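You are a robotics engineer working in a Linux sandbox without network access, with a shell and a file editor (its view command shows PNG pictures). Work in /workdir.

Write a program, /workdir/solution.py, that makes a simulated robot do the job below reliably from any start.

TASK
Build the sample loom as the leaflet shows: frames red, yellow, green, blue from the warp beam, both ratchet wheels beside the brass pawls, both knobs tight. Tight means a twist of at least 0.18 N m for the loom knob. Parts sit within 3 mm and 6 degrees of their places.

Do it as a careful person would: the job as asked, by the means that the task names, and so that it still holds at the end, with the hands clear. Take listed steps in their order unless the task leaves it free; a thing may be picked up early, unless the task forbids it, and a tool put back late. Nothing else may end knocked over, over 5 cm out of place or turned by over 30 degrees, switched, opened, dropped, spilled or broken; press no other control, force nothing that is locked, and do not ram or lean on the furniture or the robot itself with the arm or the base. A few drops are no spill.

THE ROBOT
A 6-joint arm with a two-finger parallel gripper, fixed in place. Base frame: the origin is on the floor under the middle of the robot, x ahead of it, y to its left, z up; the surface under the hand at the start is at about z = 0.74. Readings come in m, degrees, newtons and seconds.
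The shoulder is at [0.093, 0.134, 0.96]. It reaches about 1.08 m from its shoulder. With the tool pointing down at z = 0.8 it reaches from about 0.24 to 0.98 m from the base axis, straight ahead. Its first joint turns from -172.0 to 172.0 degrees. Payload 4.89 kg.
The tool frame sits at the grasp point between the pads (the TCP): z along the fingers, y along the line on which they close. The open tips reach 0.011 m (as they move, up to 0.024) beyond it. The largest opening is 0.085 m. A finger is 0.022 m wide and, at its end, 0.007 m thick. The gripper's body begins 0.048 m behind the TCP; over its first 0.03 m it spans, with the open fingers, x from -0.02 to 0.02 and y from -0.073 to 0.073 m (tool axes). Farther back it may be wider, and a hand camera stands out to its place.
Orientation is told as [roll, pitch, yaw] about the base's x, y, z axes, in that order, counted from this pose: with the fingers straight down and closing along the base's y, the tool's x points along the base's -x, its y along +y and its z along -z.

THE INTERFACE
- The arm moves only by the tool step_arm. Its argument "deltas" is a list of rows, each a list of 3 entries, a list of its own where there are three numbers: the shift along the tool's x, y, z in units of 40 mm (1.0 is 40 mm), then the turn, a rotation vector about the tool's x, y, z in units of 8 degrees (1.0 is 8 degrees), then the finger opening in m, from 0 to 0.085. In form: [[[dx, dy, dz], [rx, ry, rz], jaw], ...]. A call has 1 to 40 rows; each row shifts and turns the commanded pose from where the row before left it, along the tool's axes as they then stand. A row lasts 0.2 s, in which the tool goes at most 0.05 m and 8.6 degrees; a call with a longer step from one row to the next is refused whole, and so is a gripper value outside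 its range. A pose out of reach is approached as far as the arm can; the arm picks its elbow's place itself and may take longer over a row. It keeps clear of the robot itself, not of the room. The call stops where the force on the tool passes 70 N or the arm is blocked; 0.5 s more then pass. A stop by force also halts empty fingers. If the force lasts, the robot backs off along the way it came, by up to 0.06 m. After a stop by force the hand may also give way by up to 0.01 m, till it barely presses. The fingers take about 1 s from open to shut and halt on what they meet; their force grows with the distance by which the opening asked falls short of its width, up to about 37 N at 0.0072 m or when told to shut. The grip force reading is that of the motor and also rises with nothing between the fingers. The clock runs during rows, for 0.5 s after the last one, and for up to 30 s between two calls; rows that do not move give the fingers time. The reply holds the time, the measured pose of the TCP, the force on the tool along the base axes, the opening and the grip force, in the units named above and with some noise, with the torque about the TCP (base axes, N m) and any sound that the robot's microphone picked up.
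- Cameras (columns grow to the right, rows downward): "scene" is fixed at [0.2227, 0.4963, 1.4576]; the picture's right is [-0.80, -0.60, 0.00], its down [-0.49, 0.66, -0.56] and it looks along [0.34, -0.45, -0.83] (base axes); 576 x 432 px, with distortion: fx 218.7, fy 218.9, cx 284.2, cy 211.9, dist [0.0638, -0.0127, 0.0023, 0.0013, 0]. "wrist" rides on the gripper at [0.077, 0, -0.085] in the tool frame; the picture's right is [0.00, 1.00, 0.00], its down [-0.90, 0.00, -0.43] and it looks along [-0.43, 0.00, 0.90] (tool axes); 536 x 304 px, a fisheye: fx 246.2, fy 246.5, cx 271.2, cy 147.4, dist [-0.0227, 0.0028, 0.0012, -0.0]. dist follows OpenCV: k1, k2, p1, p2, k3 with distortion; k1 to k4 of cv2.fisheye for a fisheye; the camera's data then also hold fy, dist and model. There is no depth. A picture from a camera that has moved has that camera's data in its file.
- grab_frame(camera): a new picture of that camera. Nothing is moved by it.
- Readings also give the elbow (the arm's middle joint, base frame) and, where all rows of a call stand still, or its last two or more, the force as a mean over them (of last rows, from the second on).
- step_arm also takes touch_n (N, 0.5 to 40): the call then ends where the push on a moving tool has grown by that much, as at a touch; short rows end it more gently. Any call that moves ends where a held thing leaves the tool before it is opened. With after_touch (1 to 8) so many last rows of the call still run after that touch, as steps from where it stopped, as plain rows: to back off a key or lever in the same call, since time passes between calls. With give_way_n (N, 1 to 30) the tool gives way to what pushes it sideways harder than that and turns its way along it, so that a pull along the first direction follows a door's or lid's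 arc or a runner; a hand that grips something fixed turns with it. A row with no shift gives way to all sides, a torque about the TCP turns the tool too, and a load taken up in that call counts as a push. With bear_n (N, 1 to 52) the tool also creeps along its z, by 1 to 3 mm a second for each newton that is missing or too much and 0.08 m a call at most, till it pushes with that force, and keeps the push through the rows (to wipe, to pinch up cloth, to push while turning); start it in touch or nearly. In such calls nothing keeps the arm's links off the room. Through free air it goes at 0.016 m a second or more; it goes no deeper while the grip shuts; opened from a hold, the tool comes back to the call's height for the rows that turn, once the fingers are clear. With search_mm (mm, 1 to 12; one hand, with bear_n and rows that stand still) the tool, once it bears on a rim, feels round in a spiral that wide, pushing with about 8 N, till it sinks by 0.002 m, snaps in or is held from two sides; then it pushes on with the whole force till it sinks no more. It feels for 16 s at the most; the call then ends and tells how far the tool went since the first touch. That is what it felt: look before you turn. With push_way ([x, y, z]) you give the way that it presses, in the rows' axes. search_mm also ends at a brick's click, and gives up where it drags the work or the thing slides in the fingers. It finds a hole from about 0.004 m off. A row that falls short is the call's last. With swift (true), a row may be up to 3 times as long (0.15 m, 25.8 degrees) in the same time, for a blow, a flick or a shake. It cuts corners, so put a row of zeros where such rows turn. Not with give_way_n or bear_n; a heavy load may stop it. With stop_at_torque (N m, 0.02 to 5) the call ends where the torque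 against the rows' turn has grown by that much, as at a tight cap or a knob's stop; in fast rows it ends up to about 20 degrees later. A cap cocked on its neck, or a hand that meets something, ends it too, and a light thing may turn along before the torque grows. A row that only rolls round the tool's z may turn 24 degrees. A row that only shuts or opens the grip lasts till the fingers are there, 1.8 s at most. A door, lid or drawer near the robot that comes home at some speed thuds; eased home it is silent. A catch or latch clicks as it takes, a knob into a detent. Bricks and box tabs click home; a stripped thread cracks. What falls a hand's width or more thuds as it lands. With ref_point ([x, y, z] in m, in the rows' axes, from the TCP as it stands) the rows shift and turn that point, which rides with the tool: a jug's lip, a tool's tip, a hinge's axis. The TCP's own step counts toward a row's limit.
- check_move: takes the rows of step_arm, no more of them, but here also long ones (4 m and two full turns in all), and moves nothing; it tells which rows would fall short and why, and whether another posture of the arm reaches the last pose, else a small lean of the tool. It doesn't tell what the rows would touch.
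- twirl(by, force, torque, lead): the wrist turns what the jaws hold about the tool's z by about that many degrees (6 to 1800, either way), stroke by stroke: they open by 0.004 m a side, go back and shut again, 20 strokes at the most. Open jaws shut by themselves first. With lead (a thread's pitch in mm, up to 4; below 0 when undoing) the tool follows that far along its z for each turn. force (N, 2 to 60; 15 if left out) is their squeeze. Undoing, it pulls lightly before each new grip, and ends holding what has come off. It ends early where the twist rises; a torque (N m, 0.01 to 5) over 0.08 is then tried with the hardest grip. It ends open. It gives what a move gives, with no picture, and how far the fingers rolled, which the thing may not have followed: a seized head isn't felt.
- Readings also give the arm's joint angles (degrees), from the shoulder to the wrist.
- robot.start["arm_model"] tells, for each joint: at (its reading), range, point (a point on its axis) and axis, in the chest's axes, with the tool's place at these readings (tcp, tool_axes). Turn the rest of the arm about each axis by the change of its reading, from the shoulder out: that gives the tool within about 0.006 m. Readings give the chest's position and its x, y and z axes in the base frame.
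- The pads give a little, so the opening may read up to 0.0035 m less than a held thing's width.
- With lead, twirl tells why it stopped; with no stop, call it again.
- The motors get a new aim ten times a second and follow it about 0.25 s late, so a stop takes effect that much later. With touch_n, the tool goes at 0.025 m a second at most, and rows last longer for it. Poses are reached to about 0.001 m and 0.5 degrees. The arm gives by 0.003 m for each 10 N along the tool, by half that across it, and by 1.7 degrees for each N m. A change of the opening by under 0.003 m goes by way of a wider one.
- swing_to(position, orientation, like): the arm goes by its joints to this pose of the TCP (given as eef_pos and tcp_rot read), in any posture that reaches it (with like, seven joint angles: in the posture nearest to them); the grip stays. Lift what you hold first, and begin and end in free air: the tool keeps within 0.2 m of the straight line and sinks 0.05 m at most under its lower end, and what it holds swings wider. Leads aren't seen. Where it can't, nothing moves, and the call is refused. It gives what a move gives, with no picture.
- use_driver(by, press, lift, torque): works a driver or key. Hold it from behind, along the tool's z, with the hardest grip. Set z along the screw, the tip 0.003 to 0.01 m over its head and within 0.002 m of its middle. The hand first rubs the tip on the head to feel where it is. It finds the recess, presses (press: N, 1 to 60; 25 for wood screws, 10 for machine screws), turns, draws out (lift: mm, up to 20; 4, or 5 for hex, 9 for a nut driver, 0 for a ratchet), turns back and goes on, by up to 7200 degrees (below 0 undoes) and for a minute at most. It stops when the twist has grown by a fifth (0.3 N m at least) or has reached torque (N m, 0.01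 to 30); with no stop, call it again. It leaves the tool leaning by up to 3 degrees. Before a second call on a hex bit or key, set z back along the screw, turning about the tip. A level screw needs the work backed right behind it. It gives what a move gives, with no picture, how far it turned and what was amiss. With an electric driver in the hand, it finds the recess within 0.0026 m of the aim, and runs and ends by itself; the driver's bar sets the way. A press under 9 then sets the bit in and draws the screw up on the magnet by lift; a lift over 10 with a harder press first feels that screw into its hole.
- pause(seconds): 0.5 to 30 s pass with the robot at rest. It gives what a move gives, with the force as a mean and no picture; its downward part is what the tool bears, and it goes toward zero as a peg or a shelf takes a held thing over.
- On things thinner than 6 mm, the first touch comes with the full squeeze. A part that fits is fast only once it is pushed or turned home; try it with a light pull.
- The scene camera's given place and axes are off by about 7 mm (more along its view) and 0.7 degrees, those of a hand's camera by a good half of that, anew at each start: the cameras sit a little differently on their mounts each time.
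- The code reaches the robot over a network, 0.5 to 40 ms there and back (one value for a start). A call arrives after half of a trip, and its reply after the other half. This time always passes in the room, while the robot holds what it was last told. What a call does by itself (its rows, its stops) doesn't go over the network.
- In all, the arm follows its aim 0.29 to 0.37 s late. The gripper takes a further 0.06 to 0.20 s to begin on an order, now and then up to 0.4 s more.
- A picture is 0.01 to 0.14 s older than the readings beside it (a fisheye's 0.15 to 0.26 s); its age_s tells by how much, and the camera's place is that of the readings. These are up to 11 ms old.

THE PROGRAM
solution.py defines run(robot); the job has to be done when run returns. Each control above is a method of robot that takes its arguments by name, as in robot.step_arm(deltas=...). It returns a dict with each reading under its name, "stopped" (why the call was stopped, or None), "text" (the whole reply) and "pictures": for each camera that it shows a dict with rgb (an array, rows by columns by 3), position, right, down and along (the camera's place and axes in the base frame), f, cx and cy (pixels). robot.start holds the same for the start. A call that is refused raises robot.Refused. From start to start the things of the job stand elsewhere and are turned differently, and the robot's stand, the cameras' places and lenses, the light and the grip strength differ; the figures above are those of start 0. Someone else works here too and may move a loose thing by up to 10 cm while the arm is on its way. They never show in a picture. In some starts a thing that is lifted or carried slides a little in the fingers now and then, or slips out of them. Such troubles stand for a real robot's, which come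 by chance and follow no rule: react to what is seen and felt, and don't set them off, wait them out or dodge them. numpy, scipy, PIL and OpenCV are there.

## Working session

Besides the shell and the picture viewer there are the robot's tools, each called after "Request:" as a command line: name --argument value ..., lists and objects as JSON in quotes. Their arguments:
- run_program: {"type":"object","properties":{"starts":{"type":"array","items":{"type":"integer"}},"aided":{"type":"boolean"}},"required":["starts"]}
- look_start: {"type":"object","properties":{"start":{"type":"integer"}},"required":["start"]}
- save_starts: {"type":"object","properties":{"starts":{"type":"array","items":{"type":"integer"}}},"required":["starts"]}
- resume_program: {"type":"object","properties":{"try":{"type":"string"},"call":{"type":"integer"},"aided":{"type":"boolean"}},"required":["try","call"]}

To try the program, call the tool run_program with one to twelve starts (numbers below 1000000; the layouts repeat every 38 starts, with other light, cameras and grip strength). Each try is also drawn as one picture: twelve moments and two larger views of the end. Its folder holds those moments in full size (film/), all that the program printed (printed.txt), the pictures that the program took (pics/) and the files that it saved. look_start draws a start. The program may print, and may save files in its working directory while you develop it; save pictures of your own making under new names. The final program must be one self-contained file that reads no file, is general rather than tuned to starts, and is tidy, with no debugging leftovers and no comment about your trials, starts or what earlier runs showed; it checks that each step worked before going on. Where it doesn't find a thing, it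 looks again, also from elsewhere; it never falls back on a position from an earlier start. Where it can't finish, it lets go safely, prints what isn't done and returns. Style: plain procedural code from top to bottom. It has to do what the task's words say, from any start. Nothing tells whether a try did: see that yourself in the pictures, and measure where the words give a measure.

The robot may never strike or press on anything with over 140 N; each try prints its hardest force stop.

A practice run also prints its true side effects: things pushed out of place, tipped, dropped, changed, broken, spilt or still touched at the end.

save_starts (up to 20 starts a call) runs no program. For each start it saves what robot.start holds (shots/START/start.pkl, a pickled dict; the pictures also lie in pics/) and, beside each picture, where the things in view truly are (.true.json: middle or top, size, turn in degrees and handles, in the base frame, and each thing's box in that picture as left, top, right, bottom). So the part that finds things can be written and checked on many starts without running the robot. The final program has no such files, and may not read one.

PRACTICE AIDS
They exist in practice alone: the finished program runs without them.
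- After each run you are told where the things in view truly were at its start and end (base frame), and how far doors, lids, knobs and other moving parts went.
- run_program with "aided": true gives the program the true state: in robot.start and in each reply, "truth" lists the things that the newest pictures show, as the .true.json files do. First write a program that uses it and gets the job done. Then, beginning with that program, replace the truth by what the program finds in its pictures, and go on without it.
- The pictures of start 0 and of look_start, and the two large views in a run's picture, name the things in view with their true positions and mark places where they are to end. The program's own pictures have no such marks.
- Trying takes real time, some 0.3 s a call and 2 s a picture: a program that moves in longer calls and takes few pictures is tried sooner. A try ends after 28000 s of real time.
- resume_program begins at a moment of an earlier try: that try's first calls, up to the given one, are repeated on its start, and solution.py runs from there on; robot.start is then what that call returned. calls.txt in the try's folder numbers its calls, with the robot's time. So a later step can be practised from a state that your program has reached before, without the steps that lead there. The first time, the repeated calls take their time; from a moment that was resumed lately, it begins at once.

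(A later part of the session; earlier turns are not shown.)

```bash
cd /workdir && cat src/f_survey.py src/g_pick.py
```

```text
# ---------------------------------------------------------------- looking round

GOOD_FIT = 0.42
MOUNT_SIGMA = (5, 5, 8, 0.6, 0.6, 0.6)


def looking_down(place, yaw, tilt):
    return shift(*place) @ turn("z", yaw) @ turn("y", tilt) @ DOWN


def look_for_loom(job):
    """Finds the loom from high up, from further places if need be."""
    for bearing in (-25, -45, -5):
        place = carry(turn("z", bearing), (0.53, 0, 1.12))
        move(job, looking_down(place, bearing, 10), 0.04)
        pose, quality = find_loom([photo(job)], place, 1.5)
        if quality > 0.4:
            return pose
    raise Setback("the loom is not to be seen")


def calibrate(job):
    """Looks at the loom from four sides, which gives its exact pose and the camera's exact mount."""
    middle = job.loom[:3, 3] * [1, 1, 0] + UP * 0.98
    bearing = heading(middle) - 14
    first = (heading(job.loom[:3, 0]) - bearing + 160) % 90 - 160 + bearing
    pictures = []
    for yaw, tilt in zip(first + 90 * np.arange(4), (0, 14, 0, 14)):
        move(job, looking_down(middle + carry(turn("z", yaw), (0.02, 0, 0)), yaw, tilt), 0.04)
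        pictures.append(photo(job))
    results = []
    for depth in (0, -0.007, 0.007):
        job.lens.correction = shift(z=depth)
        pose, quality = fit(pictures, LOOM, job.loom, FLAT, (18, 12, 12, 8, 5, 3, 2), mount_sigma=MOUNT_SIGMA)
        results.append((quality, pose, job.lens.correction))
    quality, job.loom, job.lens.correction = max(results, key=lambda result: result[0])
    return pictures if quality > 0.35 else None


def survey(job):
    """Pictures of the whole bench."""
    pictures = []
    for distance, aside in ((0.70, 22), (0.48, 30), (0.48, 0), (0.48, -22), (0.48, -44), (0.70, -32), (0.70, -12)):
        yaw = max(heading(job.loom[:3, 3]) + aside, -79)
        goal = looking_down(carry(turn("z", yaw), (distance, 0, 1.08)), yaw, 5)
        if clearance(job, [goal], OPEN)[0] > 0.02:
            travel(job, goal)
            pictures.append(photo(job))
    return pictures


def overlaps(pose, other):
    """Whether a part at this pose would be the other part over again."""
    parallel = other.kind == "knob" or abs(pose[:3, 0] @ other.pose[:3, 0]) > 0.95
    return parallel and (np.abs(carry(inverse(other.pose), pose[:3, 3])) < other.half + 0.003).all()


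def is_taken(job, item, pose):
    """Whether another part is known to lie at this pose."""
    return any(overlaps(pose, other) for other in job.parts if other is not item and other.pose is not None)


def backdrop(job):
    """What may hide a loose part, or be mistaken for one."""
    return [(LOOM_BULK, job.loom)] + assembly(job)[1:] + [(LEAFLET, job.leaflet)] * (job.leaflet is not None)


def sort_out(job, pictures):
    """Finds the loose parts in the survey's pictures; where two claim one spot, the better fit has it.

    Returns all the claims, the best first.
    """
    found, claims = {}, []
    for item in job.parts:
        if not item.done:
            if id(item.shape) not in found:
                found[id(item.shape)] = find_part(pictures, item, job.bench, backdrop(job))
            item.pose = None
            claims += [(quality, item, pose) for pose, quality in found[id(item.shape)] if quality > 0.12]
    claims.sort(key=lambda claim: -claim[0])
    for _, item, pose in claims:
        if item.pose is None and not is_taken(job, item, pose):
            item.pose = pose
    return claims


def get_bearings(job):
    for _ in range(3):
        job.lens.correction = np.eye(4)
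        job.loom = look_for_loom(job)
        close = calibrate(job)
        if close:
            break
    else:
        raise Setback("the loom does not show clearly")
    job.lens.margin = 7
    pictures = survey(job)
    job.loom, _ = fit(close + pictures, LOOM, job.loom, FLAT, (3, 2, 2), mount_sigma=MOUNT_SIGMA)
    job.bench = find_bench(pictures, job.loom[:3, 3])
    job.leaflet = find_leaflet(pictures, job.bench, [(LOOM_BULK, job.loom)])
    job.bare = map_bare_table(pictures, job.bench)
    sort_out(job, pictures)


# ---------------------------------------------------------------- choosing a grasp

STEEPEST_LEAN = 62
OFFSETS = {"roller": (10, 0, 20, -15, 36, -36), "frame": (0, 8, -8, 16, -18, 28, -28, 40, 50),
           "bar": (8, 0, 20, -15, 36, -36, 55, -55, 72), "knob": (0,)}


def square_in_hand(item, grip):
    """The pads centre the part between them and turn its sides flat against them."""
    grip = spun(item, grip, np.array([0, np.copysign(1, -grip[0, 0]), 0]))
    across = grip[:3, np.abs(grip[1, :3]).argmax()]
    square = twist(np.r_[0, 0, 0, np.cross(across, [0, np.sign(across[1]), 0])]) @ grip
    square[:3, 3] = grip[:3, 3] * [1, 0, 1]
    return square


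def ways_into_place(job, item):
    """The poses at which the part is in its place, each with a spin of its own."""
    place = job.loom @ item.place
    if item.kind == "roller":
        return [place @ turn("x", roll) for roll in (0, 10, -10)]
    return [place @ turn("z", spin) for spin in range(0, 360, 30 if item.kind == "knob" else 180)]


def room_in_place(job, item, grip):
    """For each way into its place, the room that the arm has when it holds the part like this."""
    tools = [way @ inverse(grip) for way in ways_into_place(job, item)]
    if item.kind == "knob" and angle_between(grip[:3, 2], -UP) > 4:
        return np.full(len(tools), -1.0)
    return np.minimum(*[clearance(job, [raised(tool, height) for tool in tools], 2 * item.half[1], but=item)
                        for height in (0, item.drop + 0.03)])


def strain(job, points):
    """How far these points are from the distance at which the arm works best."""
    return np.abs(np.linalg.norm((points - job.shoulder)[..., :2], axis=-1) - 0.52)


def bare_spots(job):
    """Places with bare table around them, within easy reach and with room for the arm above them."""
    points, bare = job.bare
    merit = np.minimum(bare, 0.09) - 0.15 * strain(job, points)
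    spots = []
    for _ in range(16):
        spots.append(points[np.unravel_index(merit.argmax(), merit.shape)])
        merit[np.linalg.norm(points - spots[-1], axis=2) < 0.07] = -1
    room = clearance(job, [looking_down(spot + 0.2 * UP, heading(spot), 0) for spot in spots], OPEN)
    return np.array(spots)[room > min(0.03, room.max() - MM)]


def resting_tools(job, item, grip, width, most_turns):
    """Tool poses that set the part down on bare table, at most so many turns from upright, the best first."""
    load, options = carry(grip, item.shape.points[::7]), []
    for turns, rest in item.rests:
        tool = raised(rest, -carry(rest, item.shape.points)[:, 2].min()) @ inverse(grip)
        if turns > most_turns or angle_between(tool[:3, 2], -UP) > STEEPEST_LEAN:
            continue
        tools = np.array([shift(*spot) @ turn("z", yaw) @ tool for spot in bare_spots(job) for yaw in range(0, 360, 30)])
        centres, radii = hand_and_load(tools, width + 0.02, load)
        cells = (centres - job.bare[0][0, 0]) @ job.bench[:3, :2] / MAP_CELL
        low = centres[..., 2] - radii < TABLE_Z + 0.04
        room = np.where(low, sample(job.bare[1], cells) - radii, 1).min(axis=1)
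        room = np.minimum(room, clearance(job, shift(z=0.04) @ tools, width + 0.02, item, load))
        fine = (room > 0.008) & (clearance(job, tools, width + 0.01, item) > 0.5 * MM)
        cost = turns - np.minimum(room, 0.03) + 0.08 * strain(job, tools[:, :3, 3]) + 3e-5 * np.abs(arm_for(job, tools)[1])
        options += zip(cost[fine], tools[fine])
    options.sort(key=lambda option: option[0])
    return [tool for cost, tool in options if cost < options[0][0] + 0.5]


def grasp_options(item, turns, half, turning):
    """Ways to hold the part, as (cost, offset along it, flip, pitch, roll, air between it and the pads), the best first."""
    ends = max(half[0] / MM - 11, 0) * (item.kind != "knob")
    offsets = (ends, -ends) if turning else [offset for offset in OFFSETS[item.kind] if abs(offset) <= ends]
    flips = range(0, 360, 20) if item.kind == "knob" and turns != 1 else (0, 180)
    rolls = (0, 10, -10, 20, -20, 28, -28, 36, -36) if item.kind == "roller" else (0,)
    pitches = (32, 40, 48, 56) if turning else (0, 8, 16, 24, 32, 40, 48)
    return sorted({(abs(offset - offsets[0]) * 0.5 * (not turning) + pitch + 0.7 * abs(roll) + 20 - air,
                    offset * MM, flip, side * pitch, roll, air * MM)
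                   for offset in offsets for flip in flips for roll in rolls for air in (20, 12, 7)
                   for pitch in pitches for side in (1, -1)})


def best_grasp(job, item, progress, like=None):
    """The best grasp of the part, or None.

    With progress, it takes an upright part straight into its place and brings any other a turn nearer to upright.
    Without, it serves to lay the part somewhere else.
    """
    turns, frame, rest = stance(item, item.pose)
    direct = progress and turns == 0
    half = half_sizes(item, rest)
    width = 2 * half[1]
    best = np.inf, None
    for cost, offset, flip, pitch, roll, air in grasp_options(item, turns, half, progress and turns > 0):
        if cost >= best[0]:
            break
        lean = turn("x", roll) @ turn("y", pitch)
        sink = 0.011 * abs(np.sin(pitch * DEG))
        if item.kind == "roller":
            touch = shift(x=-offset) @ lean @ shift(z=-0.01 * (1 - abs(roll) / 60) + sink / 2)
        else:
            depth = -0.004 if item.kind == "knob" else half[2] - 0.017
            touch = shift(-offset, 0, max(depth, 0.0025 - half[2] + sink)) @ lean
        tool = frame @ turn("z", flip) @ touch @ DOWN @ shift(z=-tip_reach(width))
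        _, last, _ = arm_for(job, np.array([tool, job.tool if like is None else like]))
        cost += abs(last[0] - last[1]) / (60 if like is None else 10) + 60 * abs(tool[2, 1]) * (item.kind == "knob")
        cost += 25 * sum(np.abs(tool - other).max(axis=0) @ [3, 0, 3, 100] < 1 for other in job.tried)
        opening = min(width + air, OPEN)
        way = [tool @ shift(z=-back) for back in (0, 0.01, 0.02, 0.04, 0.07)] + [raised(tool, 0.03)]
        if cost >= best[0] or min(clearance(job, way, opening).min(), clearance(job, [tool], width, item)[0]) < 0.5 * MM:
            continue
        beside = [tool @ shift(x, y, -0.004) for x, y in ((0.004, 0), (-0.004, 0), (0, 0.004), (0, -0.004))]
        cost += max(0, 2 * MM - clearance(job, beside, opening, item).min()) / MM * 4
        grip = square_in_hand(item, inverse(tool) @ item.pose)
        if cost < best[0] and (room_in_place(job, item, grip).max() > 0 if direct
                               else resting_tools(job, item, grip, width, turns - progress)):
            best = cost, SimpleNamespace(tool=tool, opening=opening, width=width, direct=direct)
    return best[1]


def plan_grasp(job, item, like=None):
    return best_grasp(job, item, True, like) or best_grasp(job, item, False, like)


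# ---------------------------------------------------------------- picking up

def look_closely(job, item, grasp):
    """Two pictures of the part: one from aside, one from over the grasp."""
    middle = item.pose[:3, 3]
    aims = [grasp.tool] if grasp else [looking_down(middle + 0.05 * UP, heading(middle) + yaw, tilt)
                                       for tilt in (0, -15, 15, -30, 30) for yaw in (0, 90, -90)]
    pictures = []
    for views in ([shift(-0.02, side * aside, -back) for back in (0.13, 0.09, 0.17) for aside in (0.07, 0.04)
                   for side in (1, -1)], [shift(z=-back) for back in (0.07, 0.09, 0.05, 0.12)]):
        tools = [aim @ view for aim in aims for view in views]
        room = np.minimum(clearance(job, tools, OPEN), 0.02)
        if room.max() > 0.003:
            travel(job, tools[room.argmax()])
            pictures.append(photo(job))
    return pictures


def other_ways_up(item, pose):
    """The poses that a part seen from afar at this pose may truly have."""
    if item.kind == "knob":
        return [shift(*pose[:3, 3]) @ turn("z", yaw) @ turn("y", tilt)
                for tilt in (0, 45, 90, 180) for yaw in range(0, 360, 45 if tilt % 180 else 360)]
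    return [pose, pose @ turn("z", 180)] if item.kind == "roller" else [pose]


def last_seen(job, item):
    return [] if item.pose is None else [item.pose]


def look_around(job, item):
    """The poses that the part may have near the place to which it has strayed."""
    if item.strayed_to is None:
        return []
    yaw, pictures = heading(item.strayed_to), []
    for aside in (-0.06, 0.06):
        tools = [looking_down(item.strayed_to * [1, 1, 0] + carry(turn("z", yaw), (-back, aside, 0.97)), yaw + spin, -150 * back)
                 for back in (0, 0.06, 0.12, 0.2) for spin in (0, 45, -45)]
        room = np.minimum(clearance(job, tools, OPEN), 0.025)
        if room.max() > 0.01:
            travel(job, tools[room.argmax()])
            pictures.append(photo(job))
    found = find_part(pictures, item, job.bench, assembly(job), item.strayed_to) if pictures else []
    return [pose for pose, quality in found if quality > 0.15 and not is_taken(job, item, pose)][:3]


def look_everywhere(job, item):
    """The poses that the part may have anywhere on the bench."""
    claims = sort_out(job, survey(job))
    return [pose for _, owner, pose in claims if owner is item and not is_taken(job, item, pose)][:4]


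def exact_pose(job, item, grasp):
    """The part's pose from close by, or None if it is not where it is taken to be."""
    pictures, blockers = look_closely(job, item, grasp), assembly(job)
    if not pictures:
        return None
    pose, quality = max((judge(pictures, item, start, (16, 10, 6, 3, 2), blockers) for start in other_ways_up(item, item.pose)),
                        key=lambda result: result[1])
    return pose if min(quality, judge(pictures[-1:], item, pose, (2,), blockers)[1]) > GOOD_FIT else None


def locate(job, item):
    """Finds the part, wherever it has got to, and returns a grasp for it."""
    if job.jaw < OPEN:
        set_jaw(job, OPEN)
    for search in (last_seen, look_around, look_everywhere):
        for guess in search(job, item):
            item.pose = guess
            grasp = plan_grasp(job, item)
            item.pose = exact_pose(job, item, grasp)
            if item.pose is None:
                item.strayed_to, job.bumps = guess[:3, 3], []
                continue
            for twin in job.parts:
                if twin is not item and twin.shape is item.shape and twin.pose is not None and overlaps(item.pose, twin):
                    twin.pose, twin.strayed_to = None, item.strayed_to
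            grasp = plan_grasp(job, item, grasp and grasp.tool)
            if grasp is None:
                raise Setback("there is no room to take it")
            return grasp
    raise Setback("it is not to be found")


def back_off(job, trouble):
    move(job, job.tool @ shift(z=-0.05))
    raise Setback(trouble)


def pick_up(job, item):
    """Takes the part and tells whether it can go straight into its place."""
    grasp = locate(job, item)
    tool, way = grasp.tool, grasp.tool[:3, 2]
    job.jaw = grasp.opening
    job.tried.append(tool)
    if np.linalg.norm(np.cross(job.tool[:3, 3] - tool[:3, 3], way)) > 0.02 or angle_between(job.tool[:3, 0], tool[:3, 0]) > 10:
        travel(job, tool @ shift(z=-0.06))
    settle(job, tool @ shift(z=-0.032), (0, 0, 0.02), 1.2 * MM)
    pose, quality = judge([photo(job)], item, item.pose, (5, 3, 2), assembly(job))
    if quality < 0.3 or np.linalg.norm(np.cross(pose[:3, 3] - item.pose[:3, 3], way)) > 0.004:
        job.tried.pop()
        back_off(job, "it is no longer where it was")
    if not feel_towards(job, tool, 0.003, 3.5):
        if (tool[:3, 3] - job.tool[:3, 3]) @ way > 0.005:
            job.bumps += [(BUMP, job.tool @ shift(0, side * (job.jaw / 2 + 0.0035), tip_reach(job.jaw)) @ DOWN)
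                          for side in (1, -1)]
            back_off(job, "a finger met something")
        move(job, job.tool @ shift(z=-0.002))
    set_jaw(job, 0)
    job.grip, job.width = square_in_hand(item, inverse(job.tool) @ item.pose), grasp.width
    if abs(job.gap + 0.0015 - grasp.width) > 0.0035 or check_grip(job, item, photo(job)) < 0.25:
        set_jaw(job, grasp.opening)
        back_off(job, "the fingers did not shut on it as planned")
    job.held = item
    move(job, raised(job.aim, 0.03), 0.006)
    return grasp.direct


def check_grip(job, item, picture):
    """Measures anew how the part sits in the fingers, where it may have slid or tipped.

    A frame shows only edge-on, so there a fair fit is no proof, and only its outline is trusted.
    """
    frame, pads = item.kind == "frame", shift(z=tip_reach(job.gap) - 0.008)
    tips = (0, -8, 8, -16, 16, -24, 24) if frame else (0,) if item.kind == "knob" else (0, -6, 6, -12, 12)
    fits = []
    for grip in [pads @ shift(z=slide) @ turn("y", tip) @ inverse(pads) @ job.grip for slide in (0, 0.005, 0.01) for tip in tips]:
        fits.append(fit([picture], item.shape, picture.tool @ grip, (1.2, 0.5, 4, 0.4, 3, 0.4), (12, 8, 5, 3, 2),
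                        assembly(job), pivot=inverse(grip) @ pads, creases=not frame))
        if fits[0][1] > (0.9 if frame else 0.6):
            break
    best = max(fits, key=lambda result: result[1])
    pose, quality = best if best[1] > fits[0][1] + (0.1 if frame else 0.18) else fits[0]
    if quality > 0.3:
        job.grip = inverse(picture.tool) @ pose
    return quality
```

```bash
cd /workdir && cat src/h_place.py src/k_run.py dev/z_debug.py dev/x5.py dev/tools.py dev/show.sh
```

```text
# ---------------------------------------------------------------- putting down

KNOB_TWIST, KNOB_PITCH = 0.26, 1.0
SEAT_TOLERANCE = np.array([3.5 * MM, 3 * MM, 6 * MM, 5 * DEG, 5 * DEG, 5 * DEG])
NUDGES = np.array([(0, 0), (0, 0), (0, 0.8), (0, -0.8), (0.8, 0), (-0.8, 0), (0, 1.6), (0, -1.6)])


def let_go(job, item):
    set_jaw(job, job.width + (0.0045 if job.width < 0.01 else 0.01))
    job.held, item.pose = None, job.tool @ job.grip
    back = job.aim @ shift(z=-0.03)
    follow(job, line(job, job.aim, back, 0.006) + line(job, back, raised(back, 0.04), 0.02))


def best_resting_tool(job, item):
    """The tool pose for setting the held part down, if possible so that it can be taken well from there."""
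    tools = resting_tools(job, item, job.grip, job.width, 2)
    if not tools:
        raise Setback("there is no room to set it down")
    for tool in tools[:40:3]:
        item.pose = tool @ job.grip
        if best_grasp(job, item, True):
            return tool
    return tools[0]


def set_down(job, item):
    """Puts the held part on bare table, as near to upright as the grip allows."""
    tool = best_resting_tool(job, item)
    travel(job, raised(tool, 0.05))
    place = tool @ job.grip
    check_grip(job, item, photo(job))
    tool = place @ inverse(job.grip)
    move(job, raised(tool, 0.02), 0.01)
    feel_towards(job, raised(tool, -0.004), 0.0015, 3.5)
    let_go(job, item)


def check_loom(job, picture):
    """Measures anew where the loom stands and tells whether the picture shows it there."""
    blockers = assembly(job)[1:] + ([(job.held.shape, picture.tool @ job.grip)] if job.held else [])
    pose, quality = fit([picture], LOOM, job.loom, (3, 3, 0.02, 0.01, 0.01, 1), (6, 3, 2), blockers)
    if quality > 0.4:
        job.loom = pose
    return quality


def find_loom_again(job):
    """Looks for a loom that has been moved."""
    pictures = []
    for spin in (0, 60):
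        travel(job, looking_down(job.loom[:3, 3] * [1, 1, 0] + 1.04 * UP, heading(job.loom[:3, 3]) + spin, 0))
        pictures.append(photo(job))
    held = [(job.held.shape, picture.tool @ job.grip) for picture in pictures if job.held]
    pose, quality = find_loom(pictures, job.loom[:3, 3], 0.7, held)
    if quality < 0.25:
        raise Setback("the loom is not to be seen")
    job.loom = pose @ turn("z", 0 if pose[:3, 0] @ job.loom[:3, 0] > 0 else 180)


def best_way_in(job, item):
    """The index of the way into place that leaves the arm room and turns the wrist least."""
    room = room_in_place(job, item, job.grip)
    if room.max() < -0.002:
        raise Setback("it cannot go in as it is held")
    last = arm_for(job, np.array([way @ inverse(job.grip) for way in ways_into_place(job, item)] + [job.tool]))[1]
    spin = np.abs(last[:-1] - last[-1] * (item.kind != "knob")) * (item.kind != "roller")
    return int(np.argmax(np.minimum(room, 0.002) - spin * 1e-6))


def put_in(job, item):
    """Lowers the held part into its place."""
    over_loom = max(item.drop + 0.03, LOOM.high[2] + 0.02 + item.half[2] - item.place[2, 3])
    for _ in range(2):
        choice = best_way_in(job, item)
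        travel(job, raised(ways_into_place(job, item)[choice] @ inverse(job.grip), over_loom))
        if check_loom(job, photo(job)) > 0.3:
            break
        find_loom_again(job)
    for nudge in NUDGES:
        move(job, raised(ways_into_place(job, item)[choice] @ inverse(job.grip), item.drop + 0.014), 0.01)
        picture = photo(job)
        check_grip(job, item, picture)
        check_loom(job, picture)
        if room_in_place(job, item, job.grip)[choice] < -0.002:
            break
        goal = shift(*job.loom[:3, :2] @ nudge * MM) @ ways_into_place(job, item)[choice] @ inverse(job.grip)
        settle(job, raised(goal, item.drop + 0.005), carry(job.grip, (0, 0, -item.half[2])), 0.5 * MM)
        goal = shift(*(job.aim[:3, 3] - goal[:3, 3]) * [1, 1, 0]) @ goal
        if feel_towards(job, raised(goal, item.drop - 0.005), 0.0012, 3.5):
            if item.drop < 0.02 or feel_towards(job, raised(goal, 0.008), 0.004, 9):
                feel_towards(job, raised(goal, -0.008), 0.0012, 5)
        if job.tool[2, 3] - goal[2, 3] < (0.008 if item.kind == "knob" else 0.006):
            return
    move(job, raised(job.aim, item.drop + 0.03), 0.01)
    raise Setback("it does not go in")


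def tighten(job, item):
    """Screws the knob down till the twist rises, and tells whether it then holds that twist."""
    stud, job.held = carry(job.tool, job.grip[:3, 3]), None
    for _ in range(6):
        take_reading(job, job.robot.twirl(by=720, force=15, torque=KNOB_TWIST, lead=KNOB_PITCH))
        job.aim = job.tool
        if "twist" in (job.reading["stopped"] or ""):
            take_reading(job, job.robot.twirl(by=60, force=15, torque=KNOB_TWIST, lead=KNOB_PITCH))
            job.aim = job.tool
            if "twist" in (job.reading["stopped"] or ""):
                return True
        job.jaw = job.gap
        upright = shift(*stud[:2], job.tool[2, 3]) @ turn("z", lean_and_yaw(job.tool)[1]) @ DOWN
        move(job, upright)
    return False


def seated(job, item):
    """Whether a new picture shows the part in its place."""
    picture = photo(job)
    check_loom(job, picture)
    place = job.loom @ item.place
    pose, quality = fit([picture], item.shape, place, (3, 3, 3, 1, 3, 1), (8, 5, 3, 2), assembly(job))
    job.seat = quality, inverse(place) @ pose
    return quality > 0.3 and (np.abs(untwist(inverse(place) @ pose)) < SEAT_TOLERANCE).all()


# ---------------------------------------------------------------- the job

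def new_job(robot):
    start, raw = robot.start, robot.start["pictures"]["wrist"]
    job = SimpleNamespace(robot=robot, jaw=OPEN, held=None, grip=None, width=None, loom=None, bench=None, leaflet=None,
                          bare=None, bumps=[], tried=[], parts=parts_list(),
                          shoulder=np.add(start["chest position"], start["arm_model"]["point"][0]))
    take_reading(job, start)
    job.aim = job.tool
    job.lens = SimpleNamespace(focal=np.array([raw["f"], raw["fy"]]), centre=np.array([raw["cx"], raw["cy"]]),
                               dist=np.array(raw["dist"]), mount=inverse(job.tool) @ camera_pose(raw),
                               correction=np.eye(4), margin=19, greys=[])
    return job


def build_in(job, item):
    """Brings one part into its place, trying anew after each setback."""
    job.bumps, job.tried = [], []
    for _ in range(12):
        try:
            if job.held or not pick_up(job, item):
                set_down(job, item)
                job.tried = []
                continue
            put_in(job, item)
            fast = item.kind != "knob" or tighten(job, item)
            let_go(job, item)
            item.done = fast and seated(job, item)
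            if item.done:
                return
            print(f"{item.name}: it does not sit right")
        except Setback as setback:
            print(f"{item.name}: {setback}")
    raise Setback(f"the {item.name} could not be put in")


def stand_back(job):
    """Sets down whatever is still held and takes the hand well clear."""
    try:
        if job.held:
            set_down(job, job.held)
    except Setback:
        if job.held:
            feel_towards(job, raised(job.tool, TABLE_Z - job.tool[2, 3]), 0.004, 3.5)
            let_go(job, job.held)
    if job.loom is not None:
        yaw = heading(job.loom[:3, 3])
        travel(job, looking_down(carry(turn("z", yaw), (0.5, 0, 1.08)), yaw, 0))


def run(robot):
    job = new_job(robot)
    try:
        get_bearings(job)
        for item in job.parts:
            build_in(job, item)
    except (Setback, robot.Refused) as trouble:
        print(f"Stopped: {trouble}.")
    try:
        stand_back(job)
    except (Setback, robot.Refused) as trouble:
        print(f"The hand is not clear: {trouble}.")
    missing = [item.name for item in job.parts if not item.done]
    print("Not done: " + ", ".join(missing) + "." if missing else "The loom is built.")


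# ---- development wrappers (never part of the final file)
import pickle, time, copy, functools, traceback
np.set_printoptions(precision=2, suppress=True, linewidth=200)
_D = SimpleNamespace(n=0, pics=0, log=None, job=None, truth=None, t0=time.time(), depth=0, drop=None)
def _log(*a):
    if _D.log is None: _D.log = open('log.txt', 'w')
    print(' ' * _D.depth + ' '.join(str(x) for x in a), file=_D.log, flush=True)
def _desc(T): return f'{T[:3,3]*1000} yaw {heading(T[:3,0]):.2f} tilt {angle_between(T[:3,2],UP):.1f}'
def _six(T): return untwist(T) / np.array([MM] * 3 + [DEG] * 3)
class _Robot:
    def __init__(s, r): s.r = r; s.start = r.start; s.Refused = r.Refused
    def __getattr__(s, name):
        f = getattr(s.r, name)
        def g(**k):
            if name == 'step_arm' and _D.drop is not None and _D.job.held and (_D.drop < len(k['deltas'])):
                rows = [[r[0], r[1], r[2] if i < _D.drop else min(_D.job.width + 0.008, .085)] for i, r in enumerate((k['deltas'] + [[[0,0,0],[0,0,0],0]] * 3)[:_D.drop + 3])][:40]
                _D.drop = None; f(deltas=rows); q = f(deltas=[[[0, 0, 0], [0, 0, 0], 0.0]]); q['stopped'] = 'FORCED DROP'
            else:
                if name == 'step_arm' and _D.drop is not None and _D.job.held: _D.drop -= len(k['deltas'])
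                q = f(**k)
            _D.n += 1
            if 'truth' in q: _D.truth = q['truth']
            if name == 'grab_frame': _D.raw = q['pictures']
            elif 'eef_pos' in q:
                o = {a: b for a, b in k.items() if a != 'deltas'}
                _log(f"#{_D.n} {name} rows {len(k.get('deltas', []))} {o} t {q.get('time')} p {np.array(q['eef_pos'])*1000} r {q['tcp_rot']} F {q['contact_force']} T {q['wrist_torque']} gap {q['finger_gap']*1000:.1f} {q['grasp_force']}", q['stopped'] or '',
                     *[l for l in q['text'].split('\n') if 'sound' in l.lower() or 'heard' in l.lower() or name not in ('step_arm', 'pause') and not l.startswith(('time', 'eef', 'tcp', 'contact', 'wrist', 'finger_', 'grasp', 'elbow', 'chest', 'truth'))])
            return q
        return g
def _state(job):
    return dict(loom=job.loom, bench=job.bench, leaflet=job.leaflet, lens=copy.deepcopy(job.lens), held=job.held and job.held.name, grip=job.grip, tool=job.tool, gap=job.gap, jaw=job.jaw,
                parts={p.name: (p.pose, p.done) for p in job.parts}, call=_D.n, width=job.width, shoulder=job.shoulder)
def _wrap(name, after=None, quiet=False):
    f = globals()[name]
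    def g(*a, **k):
        it = [x.name for x in a if hasattr(x, 'kind')]
        if not quiet: _log('>', name, *it); _D.depth += 1
        t = time.process_time()
        try: r = f(*a, **k)
        except Setback as e:
            _log('!! Setback', name, e); raise
        finally:
            if not quiet: _D.depth -= 1
        if after: after(r, *a, **k)
        if time.process_time() - t > 3 and not quiet: _log('<', name, f'cpu {time.process_time()-t:.0f}s')
        return r
    globals()[name] = g
def _photo(r, job):
    _D.pics += 1; r.n = _D.n
    pickle.dump(dict(_state(job), raw=_D.raw['wrist'], truth=_D.truth), open(f'p{_D.n:04d}.pkl', 'wb'))
    _log(f'#{_D.n} photo', *([(t['centre'], t['yaw'], t['tilt']) for t in _D.truth or [] if 'knob' in t['name'] and t['centre'][2] > 0.85]))
def _tr(name, pose):
    name = 'cross beam' if 'cross' in name else 'loom knob' if 'knob' in name else name
    ts = [t for t in _D.truth or [] if t['name'] == name]
    if not ts: return ''
    t = min(ts, key=lambda t: np.linalg.norm(pose[:3, 3] - t['centre']))
    return f"truth d {(pose[:3,3]-t['centre'])*1000} dyaw {wrap(heading(pose[:3,0])-t['yaw']-(0 if name=='loom frame' else 90)):.1f} tilt {t['tilt']}"
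def _place(job, item):
    name = 'cross beam' if 'cross' in item.name else 'loom knob' if 'knob' in item.name else item.name
    ts = [t for t in _D.truth or [] if t['name'] == name]; lo = [t for t in _D.truth or [] if t['name'] == 'loom frame']
    if not ts or not lo: return ''
    t = min(ts, key=lambda t: np.linalg.norm((job.loom @ item.place)[:3, 3] - t['centre']))
    return f"truth d {((np.array(t['centre']) - lo[0]['centre']) @ job.loom[:3, :3] + [0, -.002 * (item.kind != 'roller'), .068] - item.place[:3, 3]) * 1000} tilt {t['tilt']}"
def _judge(r, pictures, item, pose, reaches, *a):
    if reaches[0] != 8 and (item.kind != 'knob' or reaches[0] != 16 or r[1] > 0.55): _log('judge', len(pictures), f'q {r[1]:.2f}', _desc(r[0]), _tr(item.name, r[0]))
_wrap('photo', _photo, True)
_wrap('judge', _judge, True)
_wrap('calibrate', lambda r, job: _log('calib', _six(job.lens.correction), _desc(job.loom), _tr('loom frame', job.loom @ shift(z=.068))))
_wrap('sort_out', lambda r, job, p: [_log(i.name, None if i.pose is None else _desc(i.pose) + _tr(i.name, i.pose)) for i in job.parts if not i.done])
_wrap('plan_grasp', lambda r, job, item, *a: _log('grasp', *([_six(inverse(stance(item, item.pose)[1]) @ r.tool @ DOWN), f'open {r.opening*1000:.0f} direct {r.direct} turns {stance(item, item.pose)[0]}'] if r else [None])))
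_wrap('seated', lambda r, job, item: _log(f'seat {r} q {job.seat[0]:.2f}', _six(job.seat[1]), _place(job, item)) if hasattr(job, 'seat') else _log('seat', r), True)
_wrap('check_grip', lambda r, job, item, p, *a: _log(f'grip q {np.round(r, 2)}', _six(job.grip @ DOWN), _tr(item.name, p.tool @ job.grip)), True)
_wrap('check_loom', lambda r, job, p, *a: _log(f'loom q {np.round(r, 2)}', _desc(job.loom), _tr('loom frame', job.loom @ shift(z=.068))), True)
_wrap('settle', lambda r, job, goal, pt, *a: _log('settled', _six(inverse(goal @ shift(*pt)) @ job.tool @ shift(*pt))), True)
for _n in WRAPPED:
    if _n in globals(): _wrap(_n)
_run, _new_job = run, new_job
def new_job(robot):
    _D.job = _new_job(robot); return _D.job
def run(robot):
    try: (globals().get('dev_run') or _run)(_Robot(robot))
    except Exception:
        _log(traceback.format_exc()); print(traceback.format_exc()[-200:])
    _log(f'real {time.time()-_D.t0:.0f}s cpu {time.process_time():.0f}s calls {_D.n} pics {_D.pics}')
    if _D.job: pickle.dump(dict(_state(_D.job), bare=_D.job.bare), open('end.pkl', 'wb'))
def dev_run(robot):
    job=new_job(robot); get_bearings(job); rng=np.random.default_rng(int(abs(job.loom[0,3])*1e6))
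    for item in job.parts[2:7]:
        _D.drop=int(rng.integers(4,20)); _log('=== drop',item.name,_D.drop)
        try: build_in(job,item); print(item.name,'OK')
        except Setback as e:
            print(e); _log('=== FAILED',item.name)
            stand_back(job); photo(job)
import pickle,glob,json,time,sys
from PIL import Image
exec(''.join(open(f).read() for f in sorted(glob.glob('/workdir/src/*.py'))))
np.set_printoptions(precision=2,suppress=True,linewidth=160)
def mk_lens(h=None):
    mount=shift(0.0771,0,-0.0843); mount[:3,:3]=Rotation.from_matrix(np.array([[0,1,0],[-0.9028,0,-0.4301],[-0.4301,0,0.9028]]).T).as_matrix()
    return SimpleNamespace(focal=np.array([246.2,246.5]),centre=np.array([271.2,147.4]),dist=np.array([-0.0227,0.0028,0.0012,0]),mount=mount,correction=np.eye(4) if h is None else twist(h),margin=19 if h is None else 7,greys=[])
def ld(lens,f):
    d=pickle.load(open(f,'rb')); p=prepare(lens,d['pictures']['wrist'],d['finger_gap']); p.truth=d.get('truth'); return p
def draw(pic,items,z=3,crop=None,reach=3,gamma=0.7,mask=False):
    im=(255*(np.clip(pic.rgb,0,255)/255)**gamma).astype(np.uint8)
    if mask: im[cv2.morphologyEx(pic.free,cv2.MORPH_GRADIENT,np.ones((2,2)))>0]=(255,0,255)
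    im=cv2.resize(im,None,fx=z,fy=z,interpolation=cv2.INTER_CUBIC); allp=[]
    for shape,pose in items:
        e=visible_edges(pic,shape,pose)
        if not len(e.points): continue
        m=match_edges(pic,e,pose,reach); px=project(pic,carry(pose,e.points)); allp.append(px)
        for q,o,s in zip(px,m.offset,m.score):
            c=(0,255,0) if abs(o)<0.9 and s>0.15 else (255,0,0) if s>0.15 else (0,120,255)
            cv2.circle(im,tuple(((q+.5)*z-.5).round().astype(int).tolist()),1,c,-1)
    if crop and allp:
        a=np.vstack(allp);c=((a.min(0)+a.max(0))/2*z).astype(int);w,h=crop
        x=int(np.clip(c[0]-w//2,0,im.shape[1]-w));y=int(np.clip(c[1]-h//2,0,im.shape[0]-h));im=im[y:y+h,x:x+w]
    elif crop: im=im[:crop[1],:crop[0]]
    return np.ascontiguousarray(im)
def grid(ims,n,f='/tmp/a.png'):
    ims=list(ims)+[ims[0]*0]*(-len(ims)%n)
    Image.fromarray(np.vstack([np.hstack(ims[i:i+n]) for i in range(0,len(ims),n)])).save(f)
def label(im,t):
    cv2.putText(im,str(t),(4,16),0,0.5,(255,255,0),1); return im
def desc(T): return f'{T[:3,3]*1000} yaw {heading(T[:3,0]):.2f} tilt {angle_between(T[:3,2],np.array([0,0,1.])):.1f}'
six=lambda T: untwist(T)/np.array([MM]*3+[DEG]*3)
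def st(run,n):
    """picture and job state saved by the debug wrapper"""
    d=pickle.load(open(f'/workdir/runs/{run}/p{n:04d}.pkl','rb'))
    job=SimpleNamespace(**{k:d[k] for k in 'loom bench leaflet lens grip tool gap jaw shoulder'.split()},parts=parts_list(),bumps=[],tried=[],held=None,width=d.get('width')); job.aim=job.tool
    try: job.bare=pickle.load(open(f'/workdir/runs/{run}/end.pkl','rb')).get('bare')
    except OSError: pass
    for p in job.parts:
        p.pose,p.done=d['parts'][p.name]
        if p.name==d['held']: job.held=p
    pic=prepare(job.lens,d['raw'],d['gap']); pic.truth=d['truth']; job.by={p.name:p for p in job.parts}
    return pic,job
def photos(run): return sorted(int(f[-8:-4]) for f in glob.glob(f'/workdir/runs/{run}/p0*.pkl'))
#!/bin/bash
# show.sh run 'from' [n]
awk "/$2/,0" /workdir/runs/$1/log.txt | grep -v '> travel\|> plan_grasp\|> creep\|photo$' | sed -e 's/step_arm //' -e 's/{} //' -e 's/stopped in row/STOP/' -e 's/: the force on the tool changed.*/ touch/' -e 's/, / /g' -e 's/  */ /g' | cut -c1-${W:-170} | head -${3:-60}
```

```bash
cd /workdir && for s in 1 2 6 8 10 12 13 54; do echo "== $s"; cat runs/018_start$s/printed.txt | uniq -c | head -30; done; cat dev/stats.py dev/tries.py; ls runs/018_start1 | head -20
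```

```text
== 1
      1 red heddle frame: it slipped out of the fingers
      1 red heddle frame: there is no room to take it
      1 red heddle frame: it is no longer where it was
      1 red heddle frame OK
      2 yellow heddle frame: it slipped out of the fingers
      1 yellow heddle frame OK
      1 green heddle frame: it slipped out of the fingers
      1 green heddle frame OK
      1 blue heddle frame: it slipped out of the fingers
      2 blue heddle frame: it is not to be found
      1 the blue heddle frame could not be put in
      1 reed: it slipped out of the fingers
      1 reed: the fingers did not shut on it as planned
      1 reed OK
== 2
      1 red heddle frame: it slipped out of the fingers
      1 red heddle frame: it does not go in
      1 red heddle frame OK
      1 yellow heddle frame: it slipped out of the fingers
      1 yellow heddle frame OK
      1 green heddle frame: it slipped out of the fingers
      1 green heddle frame OK
      1 blue heddle frame: it slipped out of the fingers
      1 blue heddle frame OK
      1 reed: it slipped out of the fingers
      5 reed: it is not to be found
      1 the reed could not be put in
== 6
      1 red heddle frame: it slipped out of the fingers
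      1 red heddle frame OK
      1 yellow heddle frame: it slipped out of the fingers
      1 yellow heddle frame OK
      1 green heddle frame: it slipped out of the fingers
      1 green heddle frame OK
      1 blue heddle frame: it slipped out of the fingers
      1 blue heddle frame OK
      1 reed: it slipped out of the fingers
      1 reed: it is no longer where it was
      1 reed OK
== 8
      1 red heddle frame: it slipped out of the fingers
      1 red heddle frame OK
      1 yellow heddle frame: it slipped out of the fingers
      2 yellow heddle frame: the fingers did not shut on it as planned
      1 yellow heddle frame OK
      1 green heddle frame: it slipped out of the fingers
      1 green heddle frame OK
      1 blue heddle frame: it slipped out of the fingers
      5 blue heddle frame: it is not to be found
      1 the blue heddle frame could not be put in
      1 reed: it slipped out of the fingers
      1 reed: the fingers did not shut on it as planned
      4 reed: it is not to be found
      1 the reed could not be put in
== 10
      1 red heddle frame: it slipped out of the fingers
      1 red heddle frame OK
      1 yellow heddle frame: it slipped out of the fingers
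      1 yellow heddle frame OK
      1 green heddle frame: it slipped out of the fingers
      1 green heddle frame OK
      1 blue heddle frame: it slipped out of the fingers
      5 blue heddle frame: it is not to be found
      1 the blue heddle frame could not be put in
      1 reed: it slipped out of the fingers
      1 reed OK
== 12
      2 red heddle frame: it slipped out of the fingers
      1 red heddle frame: it is no longer where it was
      3 red heddle frame: there is no room to take it
      1 the red heddle frame could not be put in
      1 yellow heddle frame: it slipped out of the fingers
      5 yellow heddle frame: it is not to be found
      1 the yellow heddle frame could not be put in
      1 green heddle frame: it slipped out of the fingers
      2 green heddle frame: it is not to be found
      3 green heddle frame: there is no room to take it
      1 the green heddle frame could not be put in
      1 blue heddle frame: it slipped out of the fingers
      2 blue heddle frame: the fingers did not shut on it as planned
      1 the blue heddle frame could not be put in
      1 reed: it slipped out of the fingers
      1 reed OK
== 13
      1 red heddle frame: it slipped out of the fingers
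      1 red heddle frame OK
      1 yellow heddle frame: it slipped out of the fingers
      1 yellow heddle frame OK
      1 green heddle frame: it slipped out of the fingers
      5 green heddle frame: it is not to be found
      1 the green heddle frame could not be put in
      1 blue heddle frame: it slipped out of the fingers
      5 blue heddle frame: it is not to be found
      1 the blue heddle frame could not be put in
      1 reed: it slipped out of the fingers
      1 reed: it does not sit right
      3 reed: it is not to be found
      1 reed: the fingers did not shut on it as planned
      1 the reed could not be put in
== 54
      1 red heddle frame: it slipped out of the fingers
      1 red heddle frame OK
      1 yellow heddle frame: it slipped out of the fingers
      3 yellow heddle frame: it does not go in
      1 the yellow heddle frame could not be put in
      1 green heddle frame: it slipped out of the fingers
      1 green heddle frame OK
      1 blue heddle frame: it slipped out of the fingers
      5 blue heddle frame: it is not to be found
      1 the blue heddle frame could not be put in
      1 reed: it slipped out of the fingers
      5 reed: it is not to be found
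      1 the reed could not be put in
import re,sys,glob,numpy as np
np.set_printoptions(precision=1,suppress=True,linewidth=200)
num=lambda s:[float(x) for x in re.findall(r'-?\d+\.?\d*',s)]
rows={}
for r in sorted(glob.glob(f'/workdir/runs/{sys.argv[1]}_*')):
    item=None
    for l in open(r+'/log.txt'):
        m=re.match(r'\s*> (pick_up|put_in) (.*)',l)
        if m: item=m.group(2); d=rows.setdefault(item,{}).setdefault(r.split('_')[-1][5:],{}); stage=m.group(1); d['n']=d.get('n',0)
        if item is None: continue
        if 'grip q' in l and 'truth d' in l:
            d['g0' if stage=='pick_up' else 'g1']=(num(l.split('grip q')[1])[0],num(l.split('truth d')[1])[:3]); d['n']+=stage=='put_in'
        if l.lstrip().startswith('seat'):
            d['seat']=num(l.split(' q ')[1])[:7]; d['t']=num(l.split('truth d')[1])[:3] if 'truth d' in l else None
for item,rs in rows.items():
    print(item)
    for s,d in rs.items():
        g=lambda k: f"{d[k][0]:.2f} {np.array(d[k][1])}" if k in d else '-'
        print(f"  {s:>3} n{d['n']} g0 {g('g0'):24} g1 {g('g1'):24} seat", f"{d['seat'][0]:.2f} {np.array(d['seat'][1:])}" if 'seat' in d else '')
import re,sys,glob
for r in sorted(glob.glob(f'/workdir/runs/{sys.argv[1]}_*')):
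    item=None; out={}
    L=open(r+'/log.txt').read().split('\n')
    for i,l in enumerate(L):
        m=re.match(r'\s*> (\w+) (.*)',l)
        if m and m.group(1) in('put_in','let_go','set_down','pick_up','tighten'): item=m.group(2) if m.group(1)=='put_in' else None
        if item and 'touch_n' in l and 'touch_n' not in L[i+1]:
            z=float(re.search(r'p \[(.*?)\]',l).group(1).split()[2]); F=re.search(r'F \[(.*?)\]',l).group(1); T=re.search(r'T \[(.*?)\]',l).group(1)
            j=i
            while 'settled' not in L[j]: j-=1
            z0=float(re.search(r'p \[(.*?)\]',L[j-1]).group(1).split()[2])
            out.setdefault(item,[]).append(f'{z0-z:.1f}')
    print(r[-7:],{k.split()[0]:' '.join(v) for k,v in out.items()})
calls.txt
end.pkl
film
film.png
log.txt
p0002.pkl
p0004.pkl
p0006.pkl
p0008.pkl
p0010.pkl
p0012.pkl
p0014.pkl
p0016.pkl
p0018.pkl
p0020.pkl
p0022.pkl
p0024.pkl
p0026.pkl
p0028.pkl
p0030.pkl
```

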